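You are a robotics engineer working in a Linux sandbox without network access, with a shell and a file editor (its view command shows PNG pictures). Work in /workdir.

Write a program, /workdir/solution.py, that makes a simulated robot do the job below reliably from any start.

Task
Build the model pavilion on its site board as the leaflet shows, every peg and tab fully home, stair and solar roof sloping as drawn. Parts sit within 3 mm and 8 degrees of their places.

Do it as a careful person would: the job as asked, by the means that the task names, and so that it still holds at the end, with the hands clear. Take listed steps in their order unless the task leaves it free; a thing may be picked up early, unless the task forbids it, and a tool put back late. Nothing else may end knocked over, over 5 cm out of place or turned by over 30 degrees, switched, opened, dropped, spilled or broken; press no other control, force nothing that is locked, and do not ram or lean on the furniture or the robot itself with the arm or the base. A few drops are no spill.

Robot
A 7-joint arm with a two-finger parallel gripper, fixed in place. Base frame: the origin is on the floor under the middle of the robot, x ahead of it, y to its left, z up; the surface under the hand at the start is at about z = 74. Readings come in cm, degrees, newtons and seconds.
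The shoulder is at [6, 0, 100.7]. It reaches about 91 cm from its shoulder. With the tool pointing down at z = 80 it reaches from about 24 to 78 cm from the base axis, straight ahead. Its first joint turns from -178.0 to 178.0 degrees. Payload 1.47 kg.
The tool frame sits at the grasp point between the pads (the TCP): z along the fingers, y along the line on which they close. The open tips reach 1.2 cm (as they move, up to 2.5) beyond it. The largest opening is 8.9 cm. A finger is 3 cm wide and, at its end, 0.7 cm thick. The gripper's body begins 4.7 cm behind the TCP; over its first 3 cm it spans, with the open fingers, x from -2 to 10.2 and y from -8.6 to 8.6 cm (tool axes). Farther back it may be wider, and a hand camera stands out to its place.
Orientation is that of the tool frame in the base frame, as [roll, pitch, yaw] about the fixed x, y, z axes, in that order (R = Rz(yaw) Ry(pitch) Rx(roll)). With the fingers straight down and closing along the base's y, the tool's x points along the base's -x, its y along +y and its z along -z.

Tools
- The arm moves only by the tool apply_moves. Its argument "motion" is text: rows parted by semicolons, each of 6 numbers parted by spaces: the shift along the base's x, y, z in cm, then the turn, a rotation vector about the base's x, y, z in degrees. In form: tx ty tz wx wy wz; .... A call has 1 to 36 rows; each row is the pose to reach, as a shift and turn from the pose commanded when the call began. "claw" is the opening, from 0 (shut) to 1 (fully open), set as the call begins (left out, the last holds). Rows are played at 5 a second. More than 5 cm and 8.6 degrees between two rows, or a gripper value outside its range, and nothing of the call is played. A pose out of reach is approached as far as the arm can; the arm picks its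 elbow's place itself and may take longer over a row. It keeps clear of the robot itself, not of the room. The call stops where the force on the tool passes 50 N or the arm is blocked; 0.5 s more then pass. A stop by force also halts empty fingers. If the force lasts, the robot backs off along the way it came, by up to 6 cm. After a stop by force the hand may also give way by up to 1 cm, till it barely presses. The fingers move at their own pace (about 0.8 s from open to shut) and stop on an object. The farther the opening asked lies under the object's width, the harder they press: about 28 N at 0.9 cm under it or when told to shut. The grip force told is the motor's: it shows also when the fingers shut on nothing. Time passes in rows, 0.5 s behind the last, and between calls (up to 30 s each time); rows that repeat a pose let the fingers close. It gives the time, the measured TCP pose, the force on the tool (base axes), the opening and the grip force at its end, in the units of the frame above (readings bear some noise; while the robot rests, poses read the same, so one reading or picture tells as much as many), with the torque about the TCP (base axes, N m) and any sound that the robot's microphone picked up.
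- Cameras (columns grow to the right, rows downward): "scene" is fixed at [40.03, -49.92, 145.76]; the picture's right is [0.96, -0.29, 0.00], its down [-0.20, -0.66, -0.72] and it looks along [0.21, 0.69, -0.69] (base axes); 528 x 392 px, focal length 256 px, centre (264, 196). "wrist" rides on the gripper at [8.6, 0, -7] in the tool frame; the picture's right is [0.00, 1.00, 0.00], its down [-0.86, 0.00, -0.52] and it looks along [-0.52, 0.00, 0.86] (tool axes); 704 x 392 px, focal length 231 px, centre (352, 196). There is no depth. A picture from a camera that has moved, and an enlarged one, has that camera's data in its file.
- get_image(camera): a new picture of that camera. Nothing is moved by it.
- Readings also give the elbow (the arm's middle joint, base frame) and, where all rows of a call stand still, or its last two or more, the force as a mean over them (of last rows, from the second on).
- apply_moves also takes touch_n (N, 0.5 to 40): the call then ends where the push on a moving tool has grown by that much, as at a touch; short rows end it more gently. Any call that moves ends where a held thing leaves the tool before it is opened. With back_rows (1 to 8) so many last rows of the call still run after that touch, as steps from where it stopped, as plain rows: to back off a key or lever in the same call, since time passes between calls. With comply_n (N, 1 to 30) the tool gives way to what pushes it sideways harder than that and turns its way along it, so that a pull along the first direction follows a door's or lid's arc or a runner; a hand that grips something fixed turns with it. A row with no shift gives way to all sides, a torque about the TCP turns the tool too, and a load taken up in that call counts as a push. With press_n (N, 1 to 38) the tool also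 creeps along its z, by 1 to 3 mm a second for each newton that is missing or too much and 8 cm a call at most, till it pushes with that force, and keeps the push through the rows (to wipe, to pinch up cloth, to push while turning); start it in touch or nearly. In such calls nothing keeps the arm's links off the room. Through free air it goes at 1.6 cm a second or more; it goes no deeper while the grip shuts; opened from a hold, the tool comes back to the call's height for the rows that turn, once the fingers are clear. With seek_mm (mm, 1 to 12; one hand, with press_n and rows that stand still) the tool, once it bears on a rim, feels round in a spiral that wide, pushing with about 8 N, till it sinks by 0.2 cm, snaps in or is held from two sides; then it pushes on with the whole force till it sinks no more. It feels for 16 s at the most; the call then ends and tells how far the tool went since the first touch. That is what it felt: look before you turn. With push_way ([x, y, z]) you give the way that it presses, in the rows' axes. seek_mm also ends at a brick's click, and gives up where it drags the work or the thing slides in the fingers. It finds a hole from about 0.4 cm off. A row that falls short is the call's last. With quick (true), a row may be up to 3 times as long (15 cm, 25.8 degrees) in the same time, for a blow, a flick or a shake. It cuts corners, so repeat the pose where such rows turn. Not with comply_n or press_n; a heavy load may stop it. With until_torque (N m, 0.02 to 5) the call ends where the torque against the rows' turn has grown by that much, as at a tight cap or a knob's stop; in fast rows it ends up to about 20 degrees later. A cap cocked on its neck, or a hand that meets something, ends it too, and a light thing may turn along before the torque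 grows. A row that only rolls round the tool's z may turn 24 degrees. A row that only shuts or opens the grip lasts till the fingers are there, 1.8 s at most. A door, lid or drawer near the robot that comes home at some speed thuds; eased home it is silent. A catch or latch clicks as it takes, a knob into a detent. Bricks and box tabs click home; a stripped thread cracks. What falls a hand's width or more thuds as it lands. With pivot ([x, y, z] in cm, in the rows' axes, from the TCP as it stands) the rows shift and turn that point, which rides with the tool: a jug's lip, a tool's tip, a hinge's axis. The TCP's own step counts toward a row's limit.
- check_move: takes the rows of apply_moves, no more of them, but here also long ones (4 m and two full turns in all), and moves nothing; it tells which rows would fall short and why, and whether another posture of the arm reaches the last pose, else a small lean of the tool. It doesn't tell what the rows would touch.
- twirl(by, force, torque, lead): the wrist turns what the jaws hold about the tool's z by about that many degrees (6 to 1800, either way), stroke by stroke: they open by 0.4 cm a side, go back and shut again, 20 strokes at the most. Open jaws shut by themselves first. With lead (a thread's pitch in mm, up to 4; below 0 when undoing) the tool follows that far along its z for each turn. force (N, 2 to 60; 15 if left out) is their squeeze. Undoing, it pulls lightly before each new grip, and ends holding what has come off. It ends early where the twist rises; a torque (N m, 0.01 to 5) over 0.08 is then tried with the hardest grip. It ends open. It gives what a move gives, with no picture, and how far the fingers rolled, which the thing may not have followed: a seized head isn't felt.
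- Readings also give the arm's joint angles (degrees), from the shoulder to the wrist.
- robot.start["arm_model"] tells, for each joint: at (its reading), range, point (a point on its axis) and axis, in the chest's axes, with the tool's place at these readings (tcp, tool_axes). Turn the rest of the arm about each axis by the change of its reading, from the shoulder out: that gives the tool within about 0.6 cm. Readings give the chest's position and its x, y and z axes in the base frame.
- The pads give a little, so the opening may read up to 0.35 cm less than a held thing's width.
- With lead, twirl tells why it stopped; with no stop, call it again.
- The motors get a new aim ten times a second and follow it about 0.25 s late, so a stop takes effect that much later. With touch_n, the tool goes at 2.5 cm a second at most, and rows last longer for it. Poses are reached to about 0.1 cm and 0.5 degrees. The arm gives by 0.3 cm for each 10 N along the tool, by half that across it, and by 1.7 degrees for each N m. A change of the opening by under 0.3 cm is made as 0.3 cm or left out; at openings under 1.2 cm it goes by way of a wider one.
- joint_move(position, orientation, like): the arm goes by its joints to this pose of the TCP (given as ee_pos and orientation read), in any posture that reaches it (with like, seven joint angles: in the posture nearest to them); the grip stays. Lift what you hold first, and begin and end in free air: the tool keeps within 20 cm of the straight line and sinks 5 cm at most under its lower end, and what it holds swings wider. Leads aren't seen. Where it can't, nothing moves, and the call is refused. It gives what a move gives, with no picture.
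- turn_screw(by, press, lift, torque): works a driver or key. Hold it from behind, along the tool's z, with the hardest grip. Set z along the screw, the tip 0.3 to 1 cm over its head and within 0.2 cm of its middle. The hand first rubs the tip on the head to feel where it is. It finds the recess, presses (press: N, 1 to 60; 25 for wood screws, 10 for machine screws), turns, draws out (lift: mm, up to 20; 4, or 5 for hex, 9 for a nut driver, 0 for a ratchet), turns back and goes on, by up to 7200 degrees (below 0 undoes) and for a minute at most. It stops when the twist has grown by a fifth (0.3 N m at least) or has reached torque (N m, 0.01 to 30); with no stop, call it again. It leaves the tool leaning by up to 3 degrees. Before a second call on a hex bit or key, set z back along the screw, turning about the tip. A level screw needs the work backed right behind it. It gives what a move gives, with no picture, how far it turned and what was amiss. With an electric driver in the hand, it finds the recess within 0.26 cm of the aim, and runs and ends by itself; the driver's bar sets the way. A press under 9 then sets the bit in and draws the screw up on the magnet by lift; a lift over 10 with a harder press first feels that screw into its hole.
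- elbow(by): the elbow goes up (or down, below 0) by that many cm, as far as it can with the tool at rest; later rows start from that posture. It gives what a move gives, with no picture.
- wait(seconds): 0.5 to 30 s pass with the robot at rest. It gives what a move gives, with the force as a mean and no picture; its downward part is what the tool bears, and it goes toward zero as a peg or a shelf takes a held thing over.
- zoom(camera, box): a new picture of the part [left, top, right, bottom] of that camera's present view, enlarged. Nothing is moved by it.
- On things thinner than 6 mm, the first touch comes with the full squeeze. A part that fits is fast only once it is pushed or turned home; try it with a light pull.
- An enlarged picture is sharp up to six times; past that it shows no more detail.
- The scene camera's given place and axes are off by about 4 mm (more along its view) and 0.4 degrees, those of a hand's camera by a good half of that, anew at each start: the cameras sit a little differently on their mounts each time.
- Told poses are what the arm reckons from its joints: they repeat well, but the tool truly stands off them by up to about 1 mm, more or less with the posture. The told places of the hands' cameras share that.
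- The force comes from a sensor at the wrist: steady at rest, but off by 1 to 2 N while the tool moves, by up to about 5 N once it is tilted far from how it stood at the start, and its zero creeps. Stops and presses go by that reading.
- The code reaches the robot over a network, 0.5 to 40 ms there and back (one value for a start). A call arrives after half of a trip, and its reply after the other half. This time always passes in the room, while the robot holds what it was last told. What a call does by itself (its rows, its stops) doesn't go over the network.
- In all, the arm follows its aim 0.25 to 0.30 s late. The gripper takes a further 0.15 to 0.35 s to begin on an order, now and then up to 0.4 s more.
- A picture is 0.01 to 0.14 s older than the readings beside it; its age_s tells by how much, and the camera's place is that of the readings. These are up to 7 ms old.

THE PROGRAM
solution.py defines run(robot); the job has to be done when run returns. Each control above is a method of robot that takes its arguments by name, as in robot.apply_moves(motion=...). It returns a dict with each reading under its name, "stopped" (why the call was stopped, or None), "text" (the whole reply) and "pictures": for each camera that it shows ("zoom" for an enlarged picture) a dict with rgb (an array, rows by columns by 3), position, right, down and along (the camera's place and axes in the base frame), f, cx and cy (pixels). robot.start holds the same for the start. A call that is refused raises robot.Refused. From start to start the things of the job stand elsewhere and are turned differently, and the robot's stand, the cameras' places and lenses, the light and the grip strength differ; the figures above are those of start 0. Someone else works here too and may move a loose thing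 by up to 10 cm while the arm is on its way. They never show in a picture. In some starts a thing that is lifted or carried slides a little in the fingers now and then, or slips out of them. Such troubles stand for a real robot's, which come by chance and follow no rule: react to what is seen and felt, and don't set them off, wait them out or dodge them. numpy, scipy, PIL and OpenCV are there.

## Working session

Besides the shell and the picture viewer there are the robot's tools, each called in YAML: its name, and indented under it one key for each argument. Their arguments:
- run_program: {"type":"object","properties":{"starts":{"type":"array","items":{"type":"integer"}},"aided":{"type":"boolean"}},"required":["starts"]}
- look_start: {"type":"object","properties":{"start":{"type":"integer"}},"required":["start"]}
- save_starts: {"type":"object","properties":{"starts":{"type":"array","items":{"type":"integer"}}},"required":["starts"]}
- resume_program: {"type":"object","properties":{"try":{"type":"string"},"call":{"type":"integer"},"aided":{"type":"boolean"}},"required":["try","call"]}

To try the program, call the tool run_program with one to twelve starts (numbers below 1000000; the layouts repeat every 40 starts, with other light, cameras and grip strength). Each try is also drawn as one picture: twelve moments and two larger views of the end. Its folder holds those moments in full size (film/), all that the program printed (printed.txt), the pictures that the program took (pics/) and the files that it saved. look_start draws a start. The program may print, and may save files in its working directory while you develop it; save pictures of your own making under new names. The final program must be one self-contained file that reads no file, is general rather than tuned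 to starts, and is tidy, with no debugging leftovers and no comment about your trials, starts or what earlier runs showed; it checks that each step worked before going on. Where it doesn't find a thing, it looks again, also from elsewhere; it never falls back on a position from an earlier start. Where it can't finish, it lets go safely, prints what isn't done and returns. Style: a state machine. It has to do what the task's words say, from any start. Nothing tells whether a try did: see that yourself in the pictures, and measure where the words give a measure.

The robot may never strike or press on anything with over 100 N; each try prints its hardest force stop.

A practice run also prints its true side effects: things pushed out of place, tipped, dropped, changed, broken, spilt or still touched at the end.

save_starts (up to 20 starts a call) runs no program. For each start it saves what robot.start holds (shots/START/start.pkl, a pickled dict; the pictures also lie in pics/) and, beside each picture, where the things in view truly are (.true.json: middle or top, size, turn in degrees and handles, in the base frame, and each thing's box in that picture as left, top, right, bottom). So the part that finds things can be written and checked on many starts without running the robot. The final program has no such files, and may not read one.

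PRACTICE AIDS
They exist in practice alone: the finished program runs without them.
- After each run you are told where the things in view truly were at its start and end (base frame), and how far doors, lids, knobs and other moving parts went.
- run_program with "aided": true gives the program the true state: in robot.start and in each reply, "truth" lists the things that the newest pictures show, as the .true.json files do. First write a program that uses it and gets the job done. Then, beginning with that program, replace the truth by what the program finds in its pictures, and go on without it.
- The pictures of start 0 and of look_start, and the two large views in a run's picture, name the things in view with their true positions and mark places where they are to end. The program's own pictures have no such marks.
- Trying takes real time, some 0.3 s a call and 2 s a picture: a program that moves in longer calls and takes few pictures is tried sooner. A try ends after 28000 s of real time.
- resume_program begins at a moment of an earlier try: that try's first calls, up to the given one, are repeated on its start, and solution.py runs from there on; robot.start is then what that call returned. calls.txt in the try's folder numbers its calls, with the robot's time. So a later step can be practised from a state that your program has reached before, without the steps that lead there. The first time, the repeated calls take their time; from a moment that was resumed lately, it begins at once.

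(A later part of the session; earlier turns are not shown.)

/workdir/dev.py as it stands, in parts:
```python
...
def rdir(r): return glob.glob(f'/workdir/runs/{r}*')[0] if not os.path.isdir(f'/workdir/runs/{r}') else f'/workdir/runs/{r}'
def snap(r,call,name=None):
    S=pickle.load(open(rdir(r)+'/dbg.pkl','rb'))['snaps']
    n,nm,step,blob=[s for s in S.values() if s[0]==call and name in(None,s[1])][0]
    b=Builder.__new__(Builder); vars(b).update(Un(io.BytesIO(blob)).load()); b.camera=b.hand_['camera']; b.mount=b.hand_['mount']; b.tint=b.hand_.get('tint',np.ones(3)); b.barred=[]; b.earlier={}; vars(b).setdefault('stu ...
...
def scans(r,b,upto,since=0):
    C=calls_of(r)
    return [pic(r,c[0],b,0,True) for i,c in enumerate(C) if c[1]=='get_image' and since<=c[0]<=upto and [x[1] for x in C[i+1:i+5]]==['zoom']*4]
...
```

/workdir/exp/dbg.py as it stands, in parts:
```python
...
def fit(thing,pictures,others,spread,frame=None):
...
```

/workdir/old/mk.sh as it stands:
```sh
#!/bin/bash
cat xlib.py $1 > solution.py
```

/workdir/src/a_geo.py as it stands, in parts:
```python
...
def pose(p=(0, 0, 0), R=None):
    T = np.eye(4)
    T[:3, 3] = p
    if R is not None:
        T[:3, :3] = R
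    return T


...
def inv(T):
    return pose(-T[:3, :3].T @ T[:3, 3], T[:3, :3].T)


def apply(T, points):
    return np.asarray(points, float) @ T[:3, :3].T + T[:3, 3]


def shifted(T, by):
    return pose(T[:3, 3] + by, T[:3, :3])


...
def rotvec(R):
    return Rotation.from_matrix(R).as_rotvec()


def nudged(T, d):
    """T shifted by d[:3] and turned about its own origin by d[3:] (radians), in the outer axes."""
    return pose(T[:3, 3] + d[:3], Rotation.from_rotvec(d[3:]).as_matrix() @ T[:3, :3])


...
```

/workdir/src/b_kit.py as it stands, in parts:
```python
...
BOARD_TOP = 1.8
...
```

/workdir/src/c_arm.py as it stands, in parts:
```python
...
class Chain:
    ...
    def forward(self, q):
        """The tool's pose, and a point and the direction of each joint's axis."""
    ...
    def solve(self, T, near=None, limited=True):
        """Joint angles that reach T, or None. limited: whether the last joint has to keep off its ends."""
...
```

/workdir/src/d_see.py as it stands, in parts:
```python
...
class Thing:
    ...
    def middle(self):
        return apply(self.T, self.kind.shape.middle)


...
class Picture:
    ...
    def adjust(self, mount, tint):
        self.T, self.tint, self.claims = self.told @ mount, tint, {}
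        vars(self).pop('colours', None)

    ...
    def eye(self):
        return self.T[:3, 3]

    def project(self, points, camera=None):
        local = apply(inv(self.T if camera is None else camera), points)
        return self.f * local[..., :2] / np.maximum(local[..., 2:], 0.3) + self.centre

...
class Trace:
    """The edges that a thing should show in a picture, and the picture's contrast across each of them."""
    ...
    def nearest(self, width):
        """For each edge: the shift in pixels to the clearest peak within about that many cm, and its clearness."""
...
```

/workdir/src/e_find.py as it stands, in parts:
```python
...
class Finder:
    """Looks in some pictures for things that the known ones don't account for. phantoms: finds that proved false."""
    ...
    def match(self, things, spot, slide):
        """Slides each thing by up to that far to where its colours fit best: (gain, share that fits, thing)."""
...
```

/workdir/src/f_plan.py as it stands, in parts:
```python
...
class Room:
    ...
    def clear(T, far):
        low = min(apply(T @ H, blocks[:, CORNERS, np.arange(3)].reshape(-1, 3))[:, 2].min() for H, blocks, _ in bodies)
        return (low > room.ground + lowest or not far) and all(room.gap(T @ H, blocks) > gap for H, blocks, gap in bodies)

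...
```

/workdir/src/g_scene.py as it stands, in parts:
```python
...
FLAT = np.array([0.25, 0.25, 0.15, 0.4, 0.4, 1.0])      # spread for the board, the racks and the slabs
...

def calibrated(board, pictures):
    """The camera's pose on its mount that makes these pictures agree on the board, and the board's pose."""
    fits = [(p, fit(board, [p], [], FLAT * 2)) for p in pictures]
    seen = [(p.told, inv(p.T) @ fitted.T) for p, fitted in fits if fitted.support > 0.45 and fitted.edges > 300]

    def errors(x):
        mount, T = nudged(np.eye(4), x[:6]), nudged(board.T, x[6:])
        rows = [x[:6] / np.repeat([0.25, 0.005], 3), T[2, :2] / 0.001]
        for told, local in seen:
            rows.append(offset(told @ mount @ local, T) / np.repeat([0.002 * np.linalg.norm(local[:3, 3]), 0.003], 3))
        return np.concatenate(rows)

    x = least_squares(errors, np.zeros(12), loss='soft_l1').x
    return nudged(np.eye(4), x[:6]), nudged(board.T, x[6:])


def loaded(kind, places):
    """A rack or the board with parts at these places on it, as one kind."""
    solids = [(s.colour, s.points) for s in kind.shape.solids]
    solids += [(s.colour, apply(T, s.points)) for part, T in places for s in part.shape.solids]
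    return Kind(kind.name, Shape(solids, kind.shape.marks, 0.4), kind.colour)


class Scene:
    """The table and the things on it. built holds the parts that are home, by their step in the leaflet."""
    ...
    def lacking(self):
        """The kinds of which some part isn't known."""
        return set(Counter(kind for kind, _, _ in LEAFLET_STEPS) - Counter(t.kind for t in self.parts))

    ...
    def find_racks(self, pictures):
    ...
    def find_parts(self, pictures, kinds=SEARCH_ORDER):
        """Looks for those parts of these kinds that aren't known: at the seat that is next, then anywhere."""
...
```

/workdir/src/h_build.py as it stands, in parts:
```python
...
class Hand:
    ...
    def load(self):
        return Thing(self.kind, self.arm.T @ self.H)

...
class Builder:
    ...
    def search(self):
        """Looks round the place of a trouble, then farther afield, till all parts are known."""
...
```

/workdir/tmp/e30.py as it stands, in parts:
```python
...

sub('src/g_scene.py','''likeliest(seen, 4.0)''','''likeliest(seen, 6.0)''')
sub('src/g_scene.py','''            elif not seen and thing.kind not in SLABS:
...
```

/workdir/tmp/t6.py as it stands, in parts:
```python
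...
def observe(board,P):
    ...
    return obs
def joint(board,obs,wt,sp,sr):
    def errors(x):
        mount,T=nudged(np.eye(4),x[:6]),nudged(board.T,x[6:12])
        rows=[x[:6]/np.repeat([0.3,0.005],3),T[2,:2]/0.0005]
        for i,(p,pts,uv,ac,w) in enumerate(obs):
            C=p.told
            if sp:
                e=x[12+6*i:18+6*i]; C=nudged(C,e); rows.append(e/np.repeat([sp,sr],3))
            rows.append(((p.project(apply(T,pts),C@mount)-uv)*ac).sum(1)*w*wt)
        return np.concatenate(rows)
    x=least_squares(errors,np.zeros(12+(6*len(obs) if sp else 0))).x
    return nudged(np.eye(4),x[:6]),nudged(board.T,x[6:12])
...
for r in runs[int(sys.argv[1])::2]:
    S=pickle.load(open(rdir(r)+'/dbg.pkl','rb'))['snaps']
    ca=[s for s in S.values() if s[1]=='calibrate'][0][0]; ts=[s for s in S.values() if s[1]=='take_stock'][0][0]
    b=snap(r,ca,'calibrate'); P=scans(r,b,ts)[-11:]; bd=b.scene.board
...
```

```bash
cd /workdir && cat > tmp/t7.py <<'E'
from dev import *
exec(open('tmp/t6.py').read().split('def joint')[0])
def joint(board,obs,name,n,model):
    def errors(x,split=False):
        mount,T=nudged(np.eye(4),x[:6]),nudged(board.T,x[6:12])
        rows=[x[:6]/np.repeat([0.3,0.005],3),T[2,:2]/0.0005,x[12:]/1.0]
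        for i,(p,pts,uv,ac,w) in enumerate(obs):
            q=model(x[12:],i,p,apply(T,pts),mount)
            rows.append(((q-uv)*ac).sum(1)*w*0.15)
        return rows[3:] if split else np.concatenate(rows)
    x=least_squares(errors,np.zeros(12+n)).x; T=nudged(board.T,x[6:12])
    print('  ',name,x[:3],np.degrees(x[3:6]),T[:3,3],'\n      rms',np.array([np.sqrt(np.mean(r**2))/0.15 for r in errors(x,True)]).round(1),x[12:].reshape(-1,3) if n>20 else x[12:])
def lens(e,i,p,pts,mount):
    d=(p.project(pts,p.told@mount)-p.centre)/p.f; r2=(d**2).sum(1,keepdims=True)
    return p.centre+p.f*(d*(1+e[0]+e[1]*r2)+e[2:4])
def shift(e,i,p,pts,mount): return p.project(pts,shifted(p.told,0.3*e[3*i:3*i+3])@mount)
def joints(e,i,p,pts,mount):
    q=chain.solve(p.tool,limited=False)
    return p.project(pts,chain.forward(q+e[:7])[0]@inv(chain.forward(q)[0])@p.told@mount)
for r in sys.argv[1:]:
    S=pickle.load(open(rdir(r)+'/dbg.pkl','rb'))['snaps']
    ca=[s for s in S.values() if s[1]=='calibrate'][0][0]; ts=[s for s in S.values() if s[1]=='take_stock'][0][0]
    b=snap(r,ca,'calibrate'); P=scans(r,b,ts)[-11:]; bd=b.scene.board; chain=b.chain
    obs=observe(bd,P); print(r,[tuple(o[0].eye.round(0)) for o in obs][:0])
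    joint(bd,obs,'lens',4,lens); joint(bd,obs,'shift',3*len(obs),shift); joint(bd,obs,'joints',7,joints)
E
PYTHONPATH=$PYTHONPATH:. python3 tmp/t7.py 044_start21 032_start42 042_start56; cat runs/044_start21/pics/001*.json | head -c 900
```

```text
044_start21 []
   lens [-0.157  0.18  -0.441] [0.16  0.218 0.638] [39.32  -7.035 75.661] 
      rms [1.4 1.3 0.8 0.9 1.  1.3 1.5 0.9 0.6 0.8 1.2] [ 0.005 -0.    -0.002  0.001]
   shift [-0.147 -0.078 -0.083] [0.097 0.259 0.445] [39.423 -7.087 75.295] 
      rms [0.3 0.3 0.3 0.4 0.3 0.4 0.4 0.8 0.4 0.6 0.7] [[-0.239  0.571 -0.349]
 [-0.151  0.283  0.24 ]
 [-0.231  0.548  0.123]
 [-0.316  0.234  0.362]
 [-0.489 -0.177  0.237]
 [ 0.035 -0.824 -0.026]
 [-0.329  0.1   -0.156]
 [ 0.351 -0.084 -0.315]
 [ 0.263 -0.209 -0.335]
 [ 0.545 -0.157  0.034]
 [ 0.561 -0.286  0.185]]
   joints [-0.13  -0.099 -0.141] [-0.118  0.312  0.255] [39.592 -7.095 75.604] 
      rms [0.7 0.5 0.4 0.4 0.7 1.1 1.2 0.9 0.6 0.5 0.6] [ 0.    -0.082  0.183 -0.25  -0.111 -0.029  0.489]
032_start42 []
   lens [-0.38   0.317  0.401] [-0.014 -0.024 -0.123] [50.741 33.84  76.019] 
      rms [0.4 0.5 0.5 0.4 0.4 0.4 0.7 0.5 0.5 0.4 0.6] [ 0.001 -0.001 -0.003  0.001]
   shift [-0.228  0.25   0.277] [-0.076 -0.089 -0.154] [50.753 33.848 76.144] 
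      rms [0.2 0.4 0.4 0.3 0.4 0.4 0.3 0.2 0.3 0.3 0.4] [[ 0.028 -0.014  0.071]
 [-0.055  0.093 -0.03 ]
 [ 0.027  0.031  0.214]
 [ 0.133 -0.15   0.054]
 [ 0.136 -0.086 -0.268]
 [ 0.132 -0.094 -0.249]
 [ 0.248  0.363 -0.051]
 [-0.368  0.298 -0.001]
 [-0.233  0.148  0.058]
 [-0.245 -0.351  0.092]
 [ 0.197 -0.239  0.111]]
   joints [-0.288  0.272  0.446] [-0.062 -0.119 -0.038] [50.771 33.924 75.975] 
      rms [0.4 0.4 0.5 0.4 0.4 0.5 0.6 0.4 0.4 0.4 0.6] [-0.     0.106  0.065 -0.073 -0.039 -0.078 -0.106]
042_start56 []
   lens [ 0.059  0.206 -0.063] [ 0.038  0.322 -0.025] [ 34.737 -11.616  75.71 ] 
      rms [0.4 0.4 0.5 0.3 0.4 0.6 0.4 0.3 0.3 0.3] [-0.002 -0.     0.001  0.   ]
   shift [ 0.044  0.203 -0.045] [0.075 0.32  0.058] [ 34.733 -11.626  75.666] 
      rms [0.4 0.4 0.4 0.2 0.4 0.4 0.3 0.3 0.3 0.3] [[-0.049  0.172  0.009]
 [ 0.006 -0.337 -0.06 ]
 [ 0.088 -0.256 -0.052]
 [-0.008  0.039 -0.046]
 [ 0.008  0.289 -0.064]
 [-0.017  0.324  0.128]
 [-0.077 -0.133  0.092]
 [ 0.059 -0.128  0.042]
 [ 0.035  0.029 -0.014]
 [-0.044  0.001 -0.036]]
   joints [ 0.082  0.244 -0.146] [0.073 0.214 0.099] [ 34.664 -11.575  75.72 ] 
      rms [0.4 0.4 0.4 0.3 0.4 0.5 0.4 0.3 0.4 0.3] [-0.    -0.087  0.02   0.147  0.007 -0.022 -0.151]cat: 'runs/044_start21/pics/001*.json': No such file or directory
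```

```bash
cd /workdir && python3 - <<'E'
s=open('src/g_scene.py').read()
a=s.index('def calibrated('); b=s.index('def loaded(')
s=s[:a]+'''def calibrated(board, pictures):
    """The camera's pose on its mount that makes these pictures agree on the board's edges, and the board's pose."""
    seen = []
    for picture in pictures:
        fitted = fit(fit(board, [picture], [], FLAT * 2), [picture], [], FLAT)
        if fitted.support > 0.45 and fitted.edges > 300:
            trace = Trace(fitted, picture, [], 0.12)
            shift, clearness = trace.nearest(0.04)
            weight = np.sqrt(trace.trust) / trace.tolerance * (clearness > 0.3) * (np.abs(shift) < 1.5 * trace.tolerance)
            seen.append((trace, apply(inv(fitted.T), trace.points), shift, 0.15 * weight))

    def errors(x):
        mount, T = nudged(np.eye(4), x[:6]), nudged(board.T, x[6:])
        rows = [x[:6] / np.repeat([0.3, 0.005], 3), T[2, :2] / 0.0005]
        for trace, points, shift, weight in seen:
            uv = trace.picture.project(apply(T, points), trace.picture.told @ mount)
            rows.append(weight * (((uv - trace.uv) * trace.across).sum(1) - shift))
        return np.concatenate(rows)

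    x = least_squares(errors, np.zeros(12)).x
    return nudged(np.eye(4), x[:6]), nudged(board.T, x[6:])


'''+s[b:]
open('src/g_scene.py','w').write(s)
E
cat > tmp/t8.py <<'E'
from dev import *
_find=Finder.find; M=[]
def find(s,kind):
    t,m=_find(s,kind); M.append((m,kind.name,t.support if t else 0)); return t,m
Finder.find=find
for r in sys.argv[1:]:
    S=pickle.load(open(rdir(r)+'/dbg.pkl','rb'))['snaps']
    ca=[s for s in S.values() if s[1]=='calibrate'][0][0]; ts=[s for s in S.values() if s[1]=='take_stock'][0][0]
    b=snap(r,ca,'calibrate'); P=scans(r,b,ts)[-10:]; sc=b.scene; t0=time.time()
    mount,sc.board.T=calibrated(sc.board,P); sc.table.z=sc.board.T[2,3]-BOARD_TOP
    print(r,mount[:3,3],np.degrees(rotvec(mount[:3,:3])),sc.board.T[:3,3],'%.1fs'%(time.time()-t0))
    for p in P: p.adjust(mount,b.tint)
    M.clear(); sc.find_racks(P); sc.find_parts(P)
    print(f'  {time.time()-t0:.0f}s lacking {[k.name for k in sc.lacking()]}',' '.join('%s %.2f/%.2f'%(n[:7],m,s) for m,n,s in M))
    print('  ',[(t.kind.name[:6],t.middle.round(1).tolist()) for t in sc.loose[10:]])
E
(OMP_NUM_THREADS=1 OPENBLAS_NUM_THREADS=1 PYTHONPATH=$PYTHONPATH:. python3 tmp/t8.py 044_start21 > tmp/s3a.txt 2>&1 &
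OMP_NUM_THREADS=1 OPENBLAS_NUM_THREADS=1 PYTHONPATH=$PYTHONPATH:. python3 tmp/t8.py 042_start56 032_start42 > tmp/s3b.txt 2>&1; wait); cat tmp/s3a.txt tmp/s3b.txt
grep -h "== seated" runs/03[2-5]*/log.txt runs/04[0-24]*/log.txt | python3 -c "
import sys,re,collections
D=collections.defaultdict(list)
for l in sys.stdin:
    k=re.match(r'\s*== seated (.*?) \[',l).group(1); n=int(re.search(r'calls (\d+)',l).group(1)); D[k].append(((n+1)//3, l.split()[-1]))
for k,v in D.items(): print(k,len(v),sorted(collections.Counter(n if s=='release' else -n for n,s in v).items()))
"
```

```text
044_start21 [-0.147  0.299 -0.383] [0.337 0.292 0.626] [39.322 -7.032 75.759] 2.1s
  180s lacking ['upper floor', 'stair'] rack of 1.19/0.60 rack of 1.29/0.65 upper f 0.77/0.54 roof 1.38/0.64 dome 1.37/0.63 stair 0.70/0.57 round t 1.33/0.65 round t 1.08/0.58 pointed 1.45/0.72 solar r 1.22/0.71 lift co 1.19/0.61 lantern 1.07/0.67
   [('roof', [56.9, -21.7, 74.7]), ('dome', [49.2, -52.6, 75.3]), ('round ', [34.2, 35.3, 77.1]), ('round ', [60.8, -4.0, 76.7]), ('pointe', [26.7, 10.5, 77.7]), ('solar ', [27.3, -42.1, 75.2]), ('lift c', [55.0, -1.5, 76.4]), ('lanter', [27.8, -26.0, 75.1])]
042_start56 [ 0.055  0.135 -0.074] [-0.037  0.3   -0.026] [ 34.735 -11.615  75.655] 2.1s
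  69s lacking [] rack of 1.50/0.83 rack of 1.40/0.92 upper f 1.58/0.91 roof 1.66/0.90 dome 1.75/0.92 stair 1.46/0.89 round t 1.74/0.92 round t 1.67/0.84 pointed 1.52/0.91 solar r 1.18/0.93 lift co 1.56/0.81 lantern 1.47/0.89
   [('upper ', [56.1, 15.6, 76.4]), ('roof', [53.4, -36.4, 74.7]), ('dome', [56.3, -55.0, 75.4]), ('stair', [48.4, -58.0, 76.6]), ('round ', [50.4, 5.2, 76.7]), ('round ', [37.7, 28.4, 76.7]), ('pointe', [58.7, -15.2, 77.3]), ('solar ', [31.7, -57.4, 75.0]), ('lift c', [41.0, 33.7, 76.4]), ('lanter', [41.1, -53.6, 75.1])]
032_start42 [-0.345  0.307  0.438] [ 0.024  0.036 -0.123] [50.741 33.842 76.017] 2.6s
  68s lacking [] rack of 1.42/0.73 rack of 1.39/0.80 upper f 1.41/0.82 roof 1.60/0.88 dome 1.67/0.88 stair 1.33/0.80 round t 1.70/0.90 round t 1.65/0.87 pointed 1.48/0.87 solar r 1.29/0.90 lift co 1.45/0.80 lantern 1.13/0.85
   [('upper ', [28.1, 63.4, 76.6]), ('roof', [78.6, 23.7, 75.3]), ('dome', [82.1, 8.9, 76.0]), ('stair', [49.1, 5.8, 77.0]), ('round ', [37.5, 53.6, 76.9]), ('round ', [39.0, 45.2, 76.9]), ('pointe', [44.1, 12.7, 77.7]), ('solar ', [71.9, 17.0, 75.5]), ('lift c', [61.1, 15.0, 76.8]), ('lanter', [78.9, -4.7, 75.0])]
lift core 33 [(-13, 1), (-5, 1), (1, 12), (2, 17), (3, 1), (4, 1)]
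orange wall 67 [(-5, 5), (1, 43), (2, 10), (3, 8), (5, 1)]
column 123 [(1, 115), (2, 7), (5, 1)]
upper floor 31 [(1, 30), (5, 1)]
yellow end wall 62 [(1, 61), (2, 1)]
window screen 64 [(-5, 1), (-1, 1), (1, 59), (4, 1), (5, 2)]
roof 31 [(1, 31)]
dome 31 [(1, 31)]
solar roof 31 [(1, 26), (2, 5)]
lantern 31 [(1, 27), (3, 3), (5, 1)]
stair 33 [(-14, 1), (-6, 1), (1, 26), (3, 2), (4, 2), (5, 1)]
pointed tree 31 [(1, 20), (2, 11)]
round tree 65 [(-5, 3), (1, 48), (2, 8), (3, 6)]
```

```bash
cd /workdir; cat mk.sh; ls; ls src old; wc -l src/*
```

```text
#!/bin/bash
# usage: mk.sh [stop step] [run dir] [snapshot call]     (no arguments: the final program)
if [ -z "$1" ]; then cat src/*.py > solution.py; exit; fi
cat src/*.py exp/dbg.py > solution.py
echo "STOP=$1" >> solution.py
if [ -z "$2" ]; then echo "RESUME=None" >> solution.py; else python3 - "$2" "$3" "$4" >> solution.py <<'PY'
import pickle,sys,base64
S=pickle.load(open(f'runs/{sys.argv[1]}/dbg.pkl','rb'))['snaps']
n,name,step,blob=[s for s in S.values() if s[0]==int(sys.argv[2]) and (not sys.argv[3] or s[1]==sys.argv[3])][0]
print('RESUME=',(n,name,base64.b64encode(blob).decode()))
PY
fi
cl.sh
dev.py
exp
lg.sh
log.txt
mk.sh
mont.py
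old
pics
runs
shots
sm.sh
solution.py
src
start0
tmp
old:
ba.py
ba0.py
ba1.py
c1.py
e1.py
e2.py
e3.py
e4.py
g1.py
g2.py
lf.py
meas.py
mk.sh
solution_043.py
src_018
src_020
src_022
src_026
src_027
src_029
src_031
src_041
src_042
src_043
sv.py
xlib.py

src:
0_head.py
a_geo.py
b_kit.py
c_arm.py
d_see.py
e_find.py
f_plan.py
g_scene.py
h_build.py
    20 src/0_head.py
   212 src/a_geo.py
   222 src/b_kit.py
   168 src/c_arm.py
   350 src/d_see.py
   277 src/e_find.py
   341 src/f_plan.py
   250 src/g_scene.py
   493 src/h_build.py
  2333 total
```

```bash
cd /workdir; cp -r src old/src_045; ./mk.sh; python3 -c "exec(open('solution.py').read()); print('ok')"; wc -l solution.py; grep -n "open(\|pickle\|truth" solution.py | head; cat src/0_head.py; cat src/h_build.py
```

```text
ok
2333 solution.py
"""Builds the model pavilion of the leaflet on its site board.

Every part is a solid model that is found by its colour and measured by fitting its edges in pictures
of the hand's camera. A state machine then takes the parts in the leaflet's order: look, plan a grasp
that also suits the seat, pick, measure the part in the fingers, measure the seat, insert by touch,
let go and check. Lengths are in cm, angles in degrees unless said otherwise.
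"""
import itertools
from collections import Counter
from dataclasses import dataclass
from functools import cached_property, lru_cache, reduce

import cv2
import numpy as np
from scipy.ndimage import gaussian_filter1d, maximum_filter1d
from scipy.optimize import least_squares
from scipy.spatial import ConvexHull
from scipy.spatial.distance import cdist
from scipy.spatial.transform import Rotation


# ---------------------------------------------------------------- the builder
ENTRY = 0.8     # how far the peg's end stands over its hole while the two are measured
IN_HAND = np.array([0.25, 0.06, 0.25, 1.0, 4.0, 1.0])   # spread for a part in the fingers, in the tool's frame
HOPS = sorted(((0.15 * i, 0.15 * j) for i in range(-4, 5) for j in range(-2, 3)), key=lambda h: np.hypot(h[0], 1.7 * h[1]))
OVERLOOKS = ((0, 52), (38, 52), (50, 34), (0, 32), (-50, 34), (-38, 52))    # bearing from the board's, and radius
SIDES = ((0, 25), (-70, -6), (70, -6), (-120, -6), (120, -6), (0, -8), (0, 40))  # twist and lean of views of one place


class Hand:
    """The arm with its camera and the part that it holds. H is that part's pose in the tool's frame."""

    def __init__(self, robot, scene):
        self.robot, self.scene, self.arm = robot, scene, Arm(robot)
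        self.chain = self.arm.chain
        self.camera = inv(self.arm.T) @ camera_of(robot.start['pictures']['wrist'])
        self.mount, self.tint = np.eye(4), np.ones(3)
        self.kind = self.H = None

    @property
    def load(self):
        return Thing(self.kind, self.arm.T @ self.H)

    def hold(self, kind, H):
        self.kind, self.H, self.arm.held = kind, H, self.arm.opening

    def let_go(self, opening):
        self.kind, self.H, self.arm.held = None, None, 0.0
        self.arm.grip(opening)

    def travel(self, goal, opening=None):
        """Takes the hand, and what it holds, to the goal by a clear way; tells whether it got there."""
        arm, held = self.arm, self.H is not None
        if arm.q[5] < 0 or self.chain.solve(arm.T, limited=False) is None:
            self.soar(self.vantage(self.chain.bearing(arm.T[:3, 3]), 50))
        arm.raise_elbow()
        blocks = hand_blocks(*sorted(round(w, 1) for w in (arm.opening, arm.opening if opening is None else opening)))
        path = route(self.scene.room(), self.chain, arm.T, goal, blocks, (self.H, self.kind.shape.blocks) if held else None)
        if path is None:
            return False
        step = 3.0 if held else 4.0
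        rows = between(arm.T, path[0], 2.0) + [path[0]] * bool(path[0][2, 3] > arm.T[2, 3] + 0.5)
        for T, following in zip(path[1:], path[2:] + [None]):
            if following is None or len(between(rows[-1], following, step)) > 1:
                rows += between(rows[-1], T, step)
        if arm.follow(rows, opening) or not arm.at(path[-1]):
            return False
        return not arm.line(goal, 0.5 if held else 2.0, rest=1, **(dict(touch_n=5) if held else {}))

    def visit(self, T, opening=0.0):
        """The same for a place to look from, which has to be well clear of all things."""
        return self.scene.room().gap(T, hand_blocks(0, round(opening, 1)), 3) > 2.5 and self.travel(T, opening)

    def picture(self, raw):
        return Picture(raw, self.arm.T, self.arm.opening, self.mount, self.tint)

    def balance(self, views):
        """Takes the colour cast from these views of the table, and brings them in line with all later pictures."""
        self.tint = tint_of(views)
        for picture in views:
            picture.adjust(self.mount, self.tint)
        return views

    def look(self, *things):
        """The camera's picture, and an enlarged one of these things."""
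        whole = self.picture(self.robot.get_image(camera='wrist')['pictures']['wrist'])
        size = np.array(whole.size)
        uv = np.clip(whole.project(np.vstack([apply(t.T, t.kind.shape.points) for t in things])), 0, size)
        share = np.clip(((np.ptp(uv, axis=0) + 2.0 * whole.scale(things[0].middle)) / size).max(), 0.25, 0.6)
        corner = np.clip((uv.min(0) + uv.max(0) - share * size) / 2, 0, size * (1 - share))
        frame = np.r_[corner, corner + share * size].astype(int).tolist()
        return [whole, self.picture(self.robot.zoom(camera='wrist', box=frame)['pictures']['zoom'])]

    def scan(self):
        """The camera's whole view at twice the detail."""
        whole = self.robot.get_image(camera='wrist')['pictures']['wrist']
        h, w = whole['rgb'].shape[:2]
        quarters = [self.robot.zoom(camera='wrist', box=[x, y, x + w // 2, y + h // 2])['pictures']['zoom']
                    for y in (0, h // 2) for x in (0, w // 2)]
        return self.picture(mosaic(whole, quarters))

    def facing(self, point, distance, R, high=0.25):
        """The tool's pose with that rotation that shows the point in the picture, high over the finger tips."""
        return pose(point - R @ apply(self.camera, distance * unit((0, -high, 1))), R)

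    def attitude(self, point, twist=0.0, lean=28.0):
        """A rotation of the tool for looking at the point; these defaults look straight down."""
        return turn(Z, self.chain.bearing(point) + 180 + twist) @ turn(Y, lean) @ DOWN

    def look_round(self, point, distance, sides, count):
        """Views of the point from so many of the sides."""
        views = (self.scan() for side in sides if self.visit(self.facing(point, distance, self.attitude(point, *side))))
        return list(itertools.islice(views, count))

    def look_across(self, part, tool, opening):
        """Close pictures of the part from another side than the one that the camera has in that pose of the tool."""
        upright = swung(tool[:3, 2], -Z) @ tool[:3, :3]
        twist = yaw_of(upright @ self.attitude(part.middle, 0, 0).T)
        for aside in np.copysign(70, twist) * np.array([-1, 1, 0]):
            T = self.facing(part.middle, 19, self.attitude(part.middle, twist + aside, -10))
            if not self.scene.room(part).screens((T @ self.camera)[:3, 3], part.middle) and self.visit(T, opening):
                return self.look(part)
        return []

    def vantage(self, bearing, radius):
        """The tool's pose that looks straight down on that place from high over it."""
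        point = np.r_[self.chain.shoulder[:2] + radius * turn(Z, bearing)[:2, 0], TABLE_Z]
        return self.facing(point, 47, self.attitude(point), 0.0)

    def soar(self, T):
        """Goes up, then by the joints to a vantage; tells whether it got there."""
        arm, q, opening = self.arm, self.chain.solve(T), 0 if self.H is None else None
        if arm.T[2, 3] < TABLE_Z + 30:
            arm.line(shifted(arm.T, Z * (TABLE_Z + 36 - arm.T[2, 3])), opening=opening)
        if arm.q[5] < 0:    # a wrist that has folded over can rise only with the tool leaning outward
            arm.line(pose(T[:3, 3], swung(arm.T[:3, 2], T[:3, 2]) @ arm.T[:3, :3]))
        return q is not None and arm.swing(T, q) and not arm.line(T, rest=1, opening=opening)

    def overlook(self, bearing, places):
        """Views of the table from high over these places."""
        vantages = [self.vantage(bearing + aside, radius) for aside, radius in places]
        return [self.scan() for T in vantages if self.soar(T) or self.scene.board and self.visit(T)]

    def measure_load(self, pictures):
        """Measures where the part is in the fingers; tells whether it is known. It may have slid or swung far."""
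        frame = self.arm.T @ pose((0, 0, tip_of(self.arm.opening) - 0.8))
        seen = fit(self.load, pictures, self.scene.things(), IN_HAND, frame)
        if seen.support < 0.93:
            far = fit(self.load, pictures, self.scene.things(), 3 * IN_HAND, frame)
            seen = far if far.support > seen.support + 0.06 else seen
        if seen.support > 0.55:
            self.H = inv(self.arm.T) @ seen.T
        return seen.support > 0.55 or seen.edges < 60


class Builder:
    """The state machine. Each state is a method that does one thing and returns the next state."""

    def __init__(self, robot):
        self.scene = Scene()
        self.hand = Hand(robot, self.scene)
        self.arm, self.chain = self.hand.arm, self.hand.chain
        self.views = []
        self.step = 0
        self.part = self.take = self.put = None
        self.seating = True     # whether the part goes to its seat or to a rest on the table
        self.trouble = None     # where to begin a search
        self.earlier = {}       # the pictures of a part that have just called for a new plan
        self.barred = []        # the tool's poses in which a try has failed
        self.tries = Counter()
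        self.stuck = Counter()  # how often there was no way to take a part of each kind
        self.failure = None

    def run(self):
        state = self.survey
        while state is not None:
            state = self.do(state)

    def do(self, state):
        try:
            return state()
        except Slipped:
            return self.let_down if self.arm.opening > 0.3 else self.recover
        except (self.hand.robot.Refused, ValueError, RuntimeError, cv2.error) as error:    # or a fit has broken down
            print(f'{state.__name__} failed: {error}')
            return self.after_error(state)

    def after_error(self, state):
        """The state to go on with; a held part is put down first."""
        hopeless = self.spent('error', 3) or self.scene.board is None
        if state == self.finish:
            return None
        if self.hand.H is None:
            return self.give_up('a step kept failing') if hopeless else self.choose
        return self.recover if state == self.let_down else self.let_down if hopeless else self.set_aside

    def spent(self, what, limit):
        """Counts a try at something in this step; tells whether there were too many."""
        self.tries[what, self.step] += 1
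        return self.tries[what, self.step] > limit

    def give_up(self, why):
        self.failure = why
        return self.finish

    # ------------------------------------------------------------ states: getting to know the table
    def survey(self):
        scene, hand = self.scene, self.hand
        first, views = self.chain.bearing(self.arm.T[:3, 3]), []
        for aside in np.copysign(1, first) * np.array([0, -40, 40, -80, 80]):
            views += hand.overlook(first, [(aside, 52)])
            if views:
                scene.table = Table(TABLE_Z, hand.balance(views), self.chain.shoulder[:2] - 120)
                board, merit = scene.finder(views).find(BOARD)
                if merit > 1.1:
                    break
        else:
            return self.give_up('the site board was not found')
        scene.board = board
        self.views = hand.balance(hand.overlook(self.chain.bearing(board.middle), OVERLOOKS) or views)
        scene.board = fit(board, self.views, [], np.array([0.5, 0.5, 1.0, 0.2, 0.2, 2.0]))
        scene.table = Table(scene.board.T[2, 3] - BOARD_TOP, self.views, self.chain.shoulder[:2] - 120)
        scene.leaflet = find_leaflet(self.views, scene.table, self.chain.shoulder)
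        return self.calibrate

    def calibrate(self):
        scene, hand = self.scene, self.hand
        self.views += hand.look_round(scene.board.middle, 25, ((-110, -5), (-50, -12), (0, 25), (50, -12), (110, -5)), 5)
        hand.mount, scene.board.T = calibrated(scene.board, self.views)
        scene.table.z = scene.board.T[2, 3] - BOARD_TOP
        hand.balance(self.views)
        return self.take_stock

    def take_stock(self):
        self.scene.leaflet = find_leaflet(self.views, self.scene.table, self.chain.shoulder)
        self.scene.find_racks(self.views)
        self.scene.find_parts(self.views)
        self.views = []
        return self.search if self.scene.lacking() else self.choose

    def search(self):
        """Looks round the place of a trouble, then farther afield, till all parts are known."""
        scene, hand = self.scene, self.hand
        bearing = self.chain.bearing(scene.board.middle)
        rounds = [lambda: hand.look_round(self.trouble, 26, SIDES, 3)] * (self.trouble is not None)
        rounds += [lambda: hand.overlook(bearing, OVERLOOKS)]
        rounds += [lambda p=p: hand.look_round(p, 32, SIDES, 2) for p in scene.table.places(self.chain.shoulder)]
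        for look in rounds:
            if scene.update(look()):
                break
        else:
            scene.phantoms.clear()
        self.trouble = None
        return self.choose

    # ------------------------------------------------------------ states: planning
    def choose(self):
        scene = self.scene
        self.step = scene.tally()
        if self.step is None:
            return self.inspect
        kind = LEAFLET_STEPS[self.step][0]
        if self.spent('choose', 16):
            return self.give_up(f'the {kind.name} would not go home')
        strays = [t for t in scene.loose if scene.on_board(t)]
        parts = [t for t in strays if t.kind is not kind] or strays or [t for t in scene.loose if t.kind is kind]
        if not parts:
            return self.give_up(f'the {kind.name} was not found') if self.spent('search', 2) else self.search
        for self.part, holds in self.plans(sorted(parts, key=lambda t: abs(t.T[2, 2]) < 0.99)):
            if holds:
                self.take, self.put = holds
                self.seating = scene.is_home(Thing(self.part.kind, self.put.T), self.step)
                return self.approach
        self.part, self.trouble = parts[0], parts[0].middle
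        self.stuck[self.part.kind] += 1
        if self.stuck[self.part.kind] > 9:
            return self.give_up(f'there is no way to take the {self.part.kind.name}')
        return self.search if self.stuck[self.part.kind] == 1 else self.drag

    def plans(self, parts):
        """What to move next so that one of the parts gets home or off the board, best first: a part and its holds or None."""
        scene, seat, first = self.scene, self.scene.seat(self.step), parts[0]
        if first.kind is LEAFLET_STEPS[self.step][0]:
            for part in parts:
                yield part, self.planner(part).transfer(part.kind, part.T, seat, AWKWARD)
            for part in parts:
                yield part, self.planner(part).detour(part.kind, part.T, seat, scene.free_spot(self.chain.shoulder, part))
        else:
            for part in parts:
                yield part, self.clearing(part)
        others = scene.loose + scene.removable() * (self.stuck[first.kind] > 1)
        distances = {t: np.linalg.norm(t.middle - first.middle) for t in others if t is not first}
        near = sorted((t for t in distances if distances[t] < 12), key=distances.get)
        for other in sorted(near, key=lambda t: not self.planner(first, t).transfer(first.kind, first.T, first.T)):
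            yield other, self.clearing(other)

    def planner(self, *but):
        return Planner(self.chain, self.hand.camera[:3, 3], self.scene.room(*but), self.barred)

    def clearing(self, part):
        """The holds that take a part out of the way."""
        planner = self.planner(part)
        rests = planner.rests(part.kind, self.scene.free_spot(self.chain.shoulder, part))
        return planner.cheapest(part.kind, part.T, rests)[1]

    # ------------------------------------------------------------ states: taking a part
    def approach(self):
        scene, hand, part, take = self.scene, self.hand, self.part, self.take
        opening, pictures = take.grasp.width + take.play, self.earlier.get(part, [])
        self.earlier = {}
        if take.blind or tilt_of(aligned(part.kind, part.T, np.eye(4))) > 10 or angle_between(take.tool[:3, 2], -Z) > 20:
            pictures += hand.look_across(part, take.tool, opening)
        if not hand.travel(withdrawn(take.tool, HOVER), opening):
            return self.back_off
        pictures += hand.look(part)
        seen, merit = scene.finder(pictures, part).confirm(scene.verify(part, pictures) or part)
        near = [t for t in scene.loose if t is not part and np.linalg.norm(t.middle - part.middle) < 16]
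        if merit < LIKELY and seen.support < 0.8 or scene.doubles(seen, part):
            scene.reject(part)
            self.barred.append(take.tool)
        moved = any(scene.verify(t, pictures[::2]) is None for t in near) and not self.spent('neighbours', 2)
        if moved or part not in scene.parts:
            self.trouble = part.middle
            return self.search
        shift, turned = apart(part.kind, seen.T, part.T)
        part.T, take.T = seen.T, aligned(part.kind, seen.T, take.T)
        if shift < 0.5 and turned < 8 and not scene.is_home(part, self.step):
            return self.pick
        self.earlier = {part: pictures[-2:]}
        if self.spent('new plan', 3):
            self.barred.append(take.tool)
        return self.choose

    def pick(self):
        arm, take = self.arm, self.take
        arm.line(withdrawn(take.tool, HOVER - 1.5), 1.0)
        touched = arm.line(take.tool, 0.5, touch_n=4) or arm.line(take.tool)
        if touched and arm.T[2, 3] > take.tool[2, 3] + 0.3:
            return self.back_off
        arm.grip(0)
        if arm.opening < 0.2:
            self.scene.reject(self.part)
            self.trouble = self.part.middle
        if not -0.45 < arm.opening - take.grasp.width < 0.3:
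            arm.grip(take.grasp.width + take.play)
            return self.back_off
        error = offset(inv(arm.T) @ take.tool, np.eye(4))
        self.scene.forget(self.part)
        self.hand.hold(self.part.kind, nudged(np.eye(4), error * [1, 0, 1, 0, 1, 0]) @ inv(take.grasp.G))
        if arm.rise(LIFT, 0.4):
            return self.release
        self.step_aside(take)
        return self.carry

    def step_aside(self, hold):
        if hold.aside.any():
            self.arm.line(shifted(self.arm.aim, hold.aside), 0.4, rest=1, touch_n=5)

    def back_off(self):
        """After a failed try to take a part: up again, and rather not that way once more."""
        self.barred.append(self.take.tool)
        self.arm.line(withdrawn(self.arm.aim, HOVER), 1.0, rest=1)
        return self.choose if self.trouble is None else self.search

    def drag(self):
        """Draws a part that can't be taken where it lies into the open, if that can be done."""
        arm, way = self.arm, self.planner(self.part).haul(self.part, self.scene.table)
        if way and self.hand.travel(shifted(way[0], 4 * Z), 0):
            if arm.line(shifted(way[0], -0.8 * Z), 0.25, touch_n=3):
                end = shifted(arm.T, way[1][:3, 3] - way[0][:3, 3])
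                arm.follow([arm.T] * 5 + between(arm.T, end, 0.3) + [end], press_n=6, push_way=[0, 0, -1])
            arm.rise(5)
        (self.scene.forget if self.part.support > 0.7 else self.scene.reject)(self.part)
        return self.search

    def let_down(self):
        """Lowers a part that hangs anyhow in the fingers till it touches something."""
        self.arm.held = 0.0
        self.arm.line(shifted(self.arm.aim, (self.scene.table.z - self.arm.aim[2, 3]) * Z), 0.5, touch_n=3)
        return self.recover

    def recover(self):
        """The part has left the hand: up and away from it, and look where it lies."""
        self.trouble = np.r_[self.hand.load.middle[:2], self.scene.table.z + 3]
        self.hand.let_go(self.arm.opening + 0.8)
        self.arm.rise(5)
        return self.search

    # ------------------------------------------------------------ states: placing a part
    def tool_for(self, up):
        """The tool's pose that has the held part that far over its goal."""
        kind, H = self.hand.kind, self.hand.H
        return shifted(aligned(kind, self.put.T, self.put.tool @ H), up * Z) @ inv(H)

    @property
    def short(self):
        """How far the held part stands over its goal."""
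        return self.hand.load.middle[2] - Thing(self.hand.kind, self.tool_for(0) @ self.hand.H).middle[2]

    def carry(self):
        """Takes the part close to its goal, or, where that would hide it from the camera, high over it."""
        if self.hand.travel(shifted(self.tool_for(11 if self.put.blind else PEG + ENTRY), self.put.aside)):
            return self.align
        self.arm.rise(4)
        self.hand.measure_load(self.hand.look(self.hand.load))
        return self.set_aside if self.spent('carry', 1) else self.carry

    def align(self):
        scene, hand, arm = self.scene, self.hand, self.arm
        for _ in range(3):
            pictures = hand.look(hand.load, Thing(hand.kind, self.tool_for(0) @ hand.H))
            known = hand.measure_load(pictures)
            if self.seating:
                seat = scene.seat_in(pictures, self.step, hand.load)
                if seat is None or not known:
                    self.trouble = self.put.T[:3, 3]
                    self.step_aside(self.put)
                    return self.set_aside
                self.put.T = aligned(hand.kind, seat, self.put.T)
            d = offset(self.tool_for(PEG + ENTRY), arm.T)
            if np.linalg.norm(d[:2]) < 0.25 and np.linalg.norm(d[3:]) < 0.025:
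                break
            arm.line(self.tool_for(PEG + ENTRY), 0.3, rest=1, touch_n=5)
        return self.insert if self.seating else self.lay_down

    def insert(self):
        """Feels for the hole: down till it touches, and if that is the rim, up, a little aside and down again."""
        arm = self.arm
        across = unit(arm.T[:3, 1] * [1, 1, 0])
        hops = [x * np.cross(Z, across) + y * across for x, y in HOPS[:(5, 13, 25)[self.tries['insert', self.step] % 3]]]
        felt, over = [], PEG + 0.25
        while hops:
            hop = hops.pop(0)
            arm.line(shifted(self.tool_for(over), hop), 0.3)
            arm.line(shifted(self.tool_for(-0.9), hop), 0.1, touch_n=9)
            felt.append((self.short, hop))
            (lowest, best), rim = min(felt, key=lambda f: f[0]), max(short for short, _ in felt)
            if self.short < max(0.12, rim - 0.36):
                return self.release
            if rim > PEG + 0.5:     # that is no rim
                break
            if lowest < rim - 0.36 and best is not hop:
                hops.insert(0, best)
                felt = [f for f in felt if f[1] is not best]
            over = max(over, rim + 0.35)
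            arm.line(shifted(arm.aim, (over - self.short) * Z), 0.3)
        self.tries['insert', self.step] += 1
        arm.line(self.tool_for(max(PEG, self.short) + ENTRY), 0.3, rest=1)
        self.step_aside(self.put)
        if self.tries['insert', self.step] % 3:
            return self.carry if self.put.blind else self.align
        self.trouble = self.put.T[:3, 3]
        return self.set_aside

    def set_aside(self):
        """Finds a rest on the table for the part as it is held."""
        self.barred.append(self.put.tool)
        hand, planner = self.hand, self.planner()
        grasp = Grasp(inv(hand.H), self.take.grasp.width, 0.0)
        rests = planner.rests(hand.kind, self.scene.free_spot(self.chain.shoulder, hand.load))
        holds = [(risk, planner.hold(hand.kind, T, grasp)) for risk, T in rests]
        holds = [(risk + hold.cost, hold) for risk, hold in holds if hold]
        self.seating = False
        if not holds or self.spent('set aside', 6):
            return self.let_down
        self.put = min(holds, key=lambda h: h[0])[1]
        return self.carry

    def lay_down(self):
        self.arm.line(self.tool_for(0.6), 0.3, rest=1)
        self.arm.line(self.tool_for(-0.5), 0.1, touch_n=3)
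        return self.release

    def release(self):
        self.part = self.hand.load
        self.hand.let_go(self.put.grasp.width + self.put.play)
        self.arm.line(withdrawn(self.arm.aim, 5), 1.0, rest=1)
        return self.check

    def check(self):
        """Looks whether the part stands where it was left; choose then counts it as built if that is its seat."""
        scene, part = self.scene, self.part
        pictures = self.hand.look(part)
        if self.seating and scene.track(pictures, part) and apart(part.kind, part.T, scene.seat(self.step))[0] < 1:
            part.T = scene.seat(self.step)
        part = scene.finder(pictures).likeliest(fit(part, pictures, scene.things(), STILL), 3.0)
        scene.loose.append(part)
        if part.support > CLEAR and (scene.is_home(part, self.step) or not self.seating) and self.trouble is None:
            return self.choose
        self.barred.append(self.put.tool)
        self.trouble = part.middle if self.trouble is None else self.trouble
        return self.search

    # ------------------------------------------------------------ states: the end
    def inspect(self):
        """Looks the whole model over once more."""
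        scene = self.scene
        scene.update(self.hand.look_round(apply(scene.board.T, (2, -2, 8)), 26, SIDES, 3))
        if scene.tally() is None or self.spent('inspect', 2):
            return self.finish
        self.trouble = scene.board.middle
        return self.search

    def finish(self):
        self.arm.rise(max(TABLE_Z + 30 - self.arm.T[2, 3], 0), ROW_SHIFT)
        left = [kind.name for step, (kind, _, _) in enumerate(LEAFLET_STEPS) if step not in self.scene.built]
        if left:
            print(f'Not done, as {self.failure or "the last look shows"}: {", ".join(left)}')
        return None


def run(robot):
    Builder(robot).run()
```

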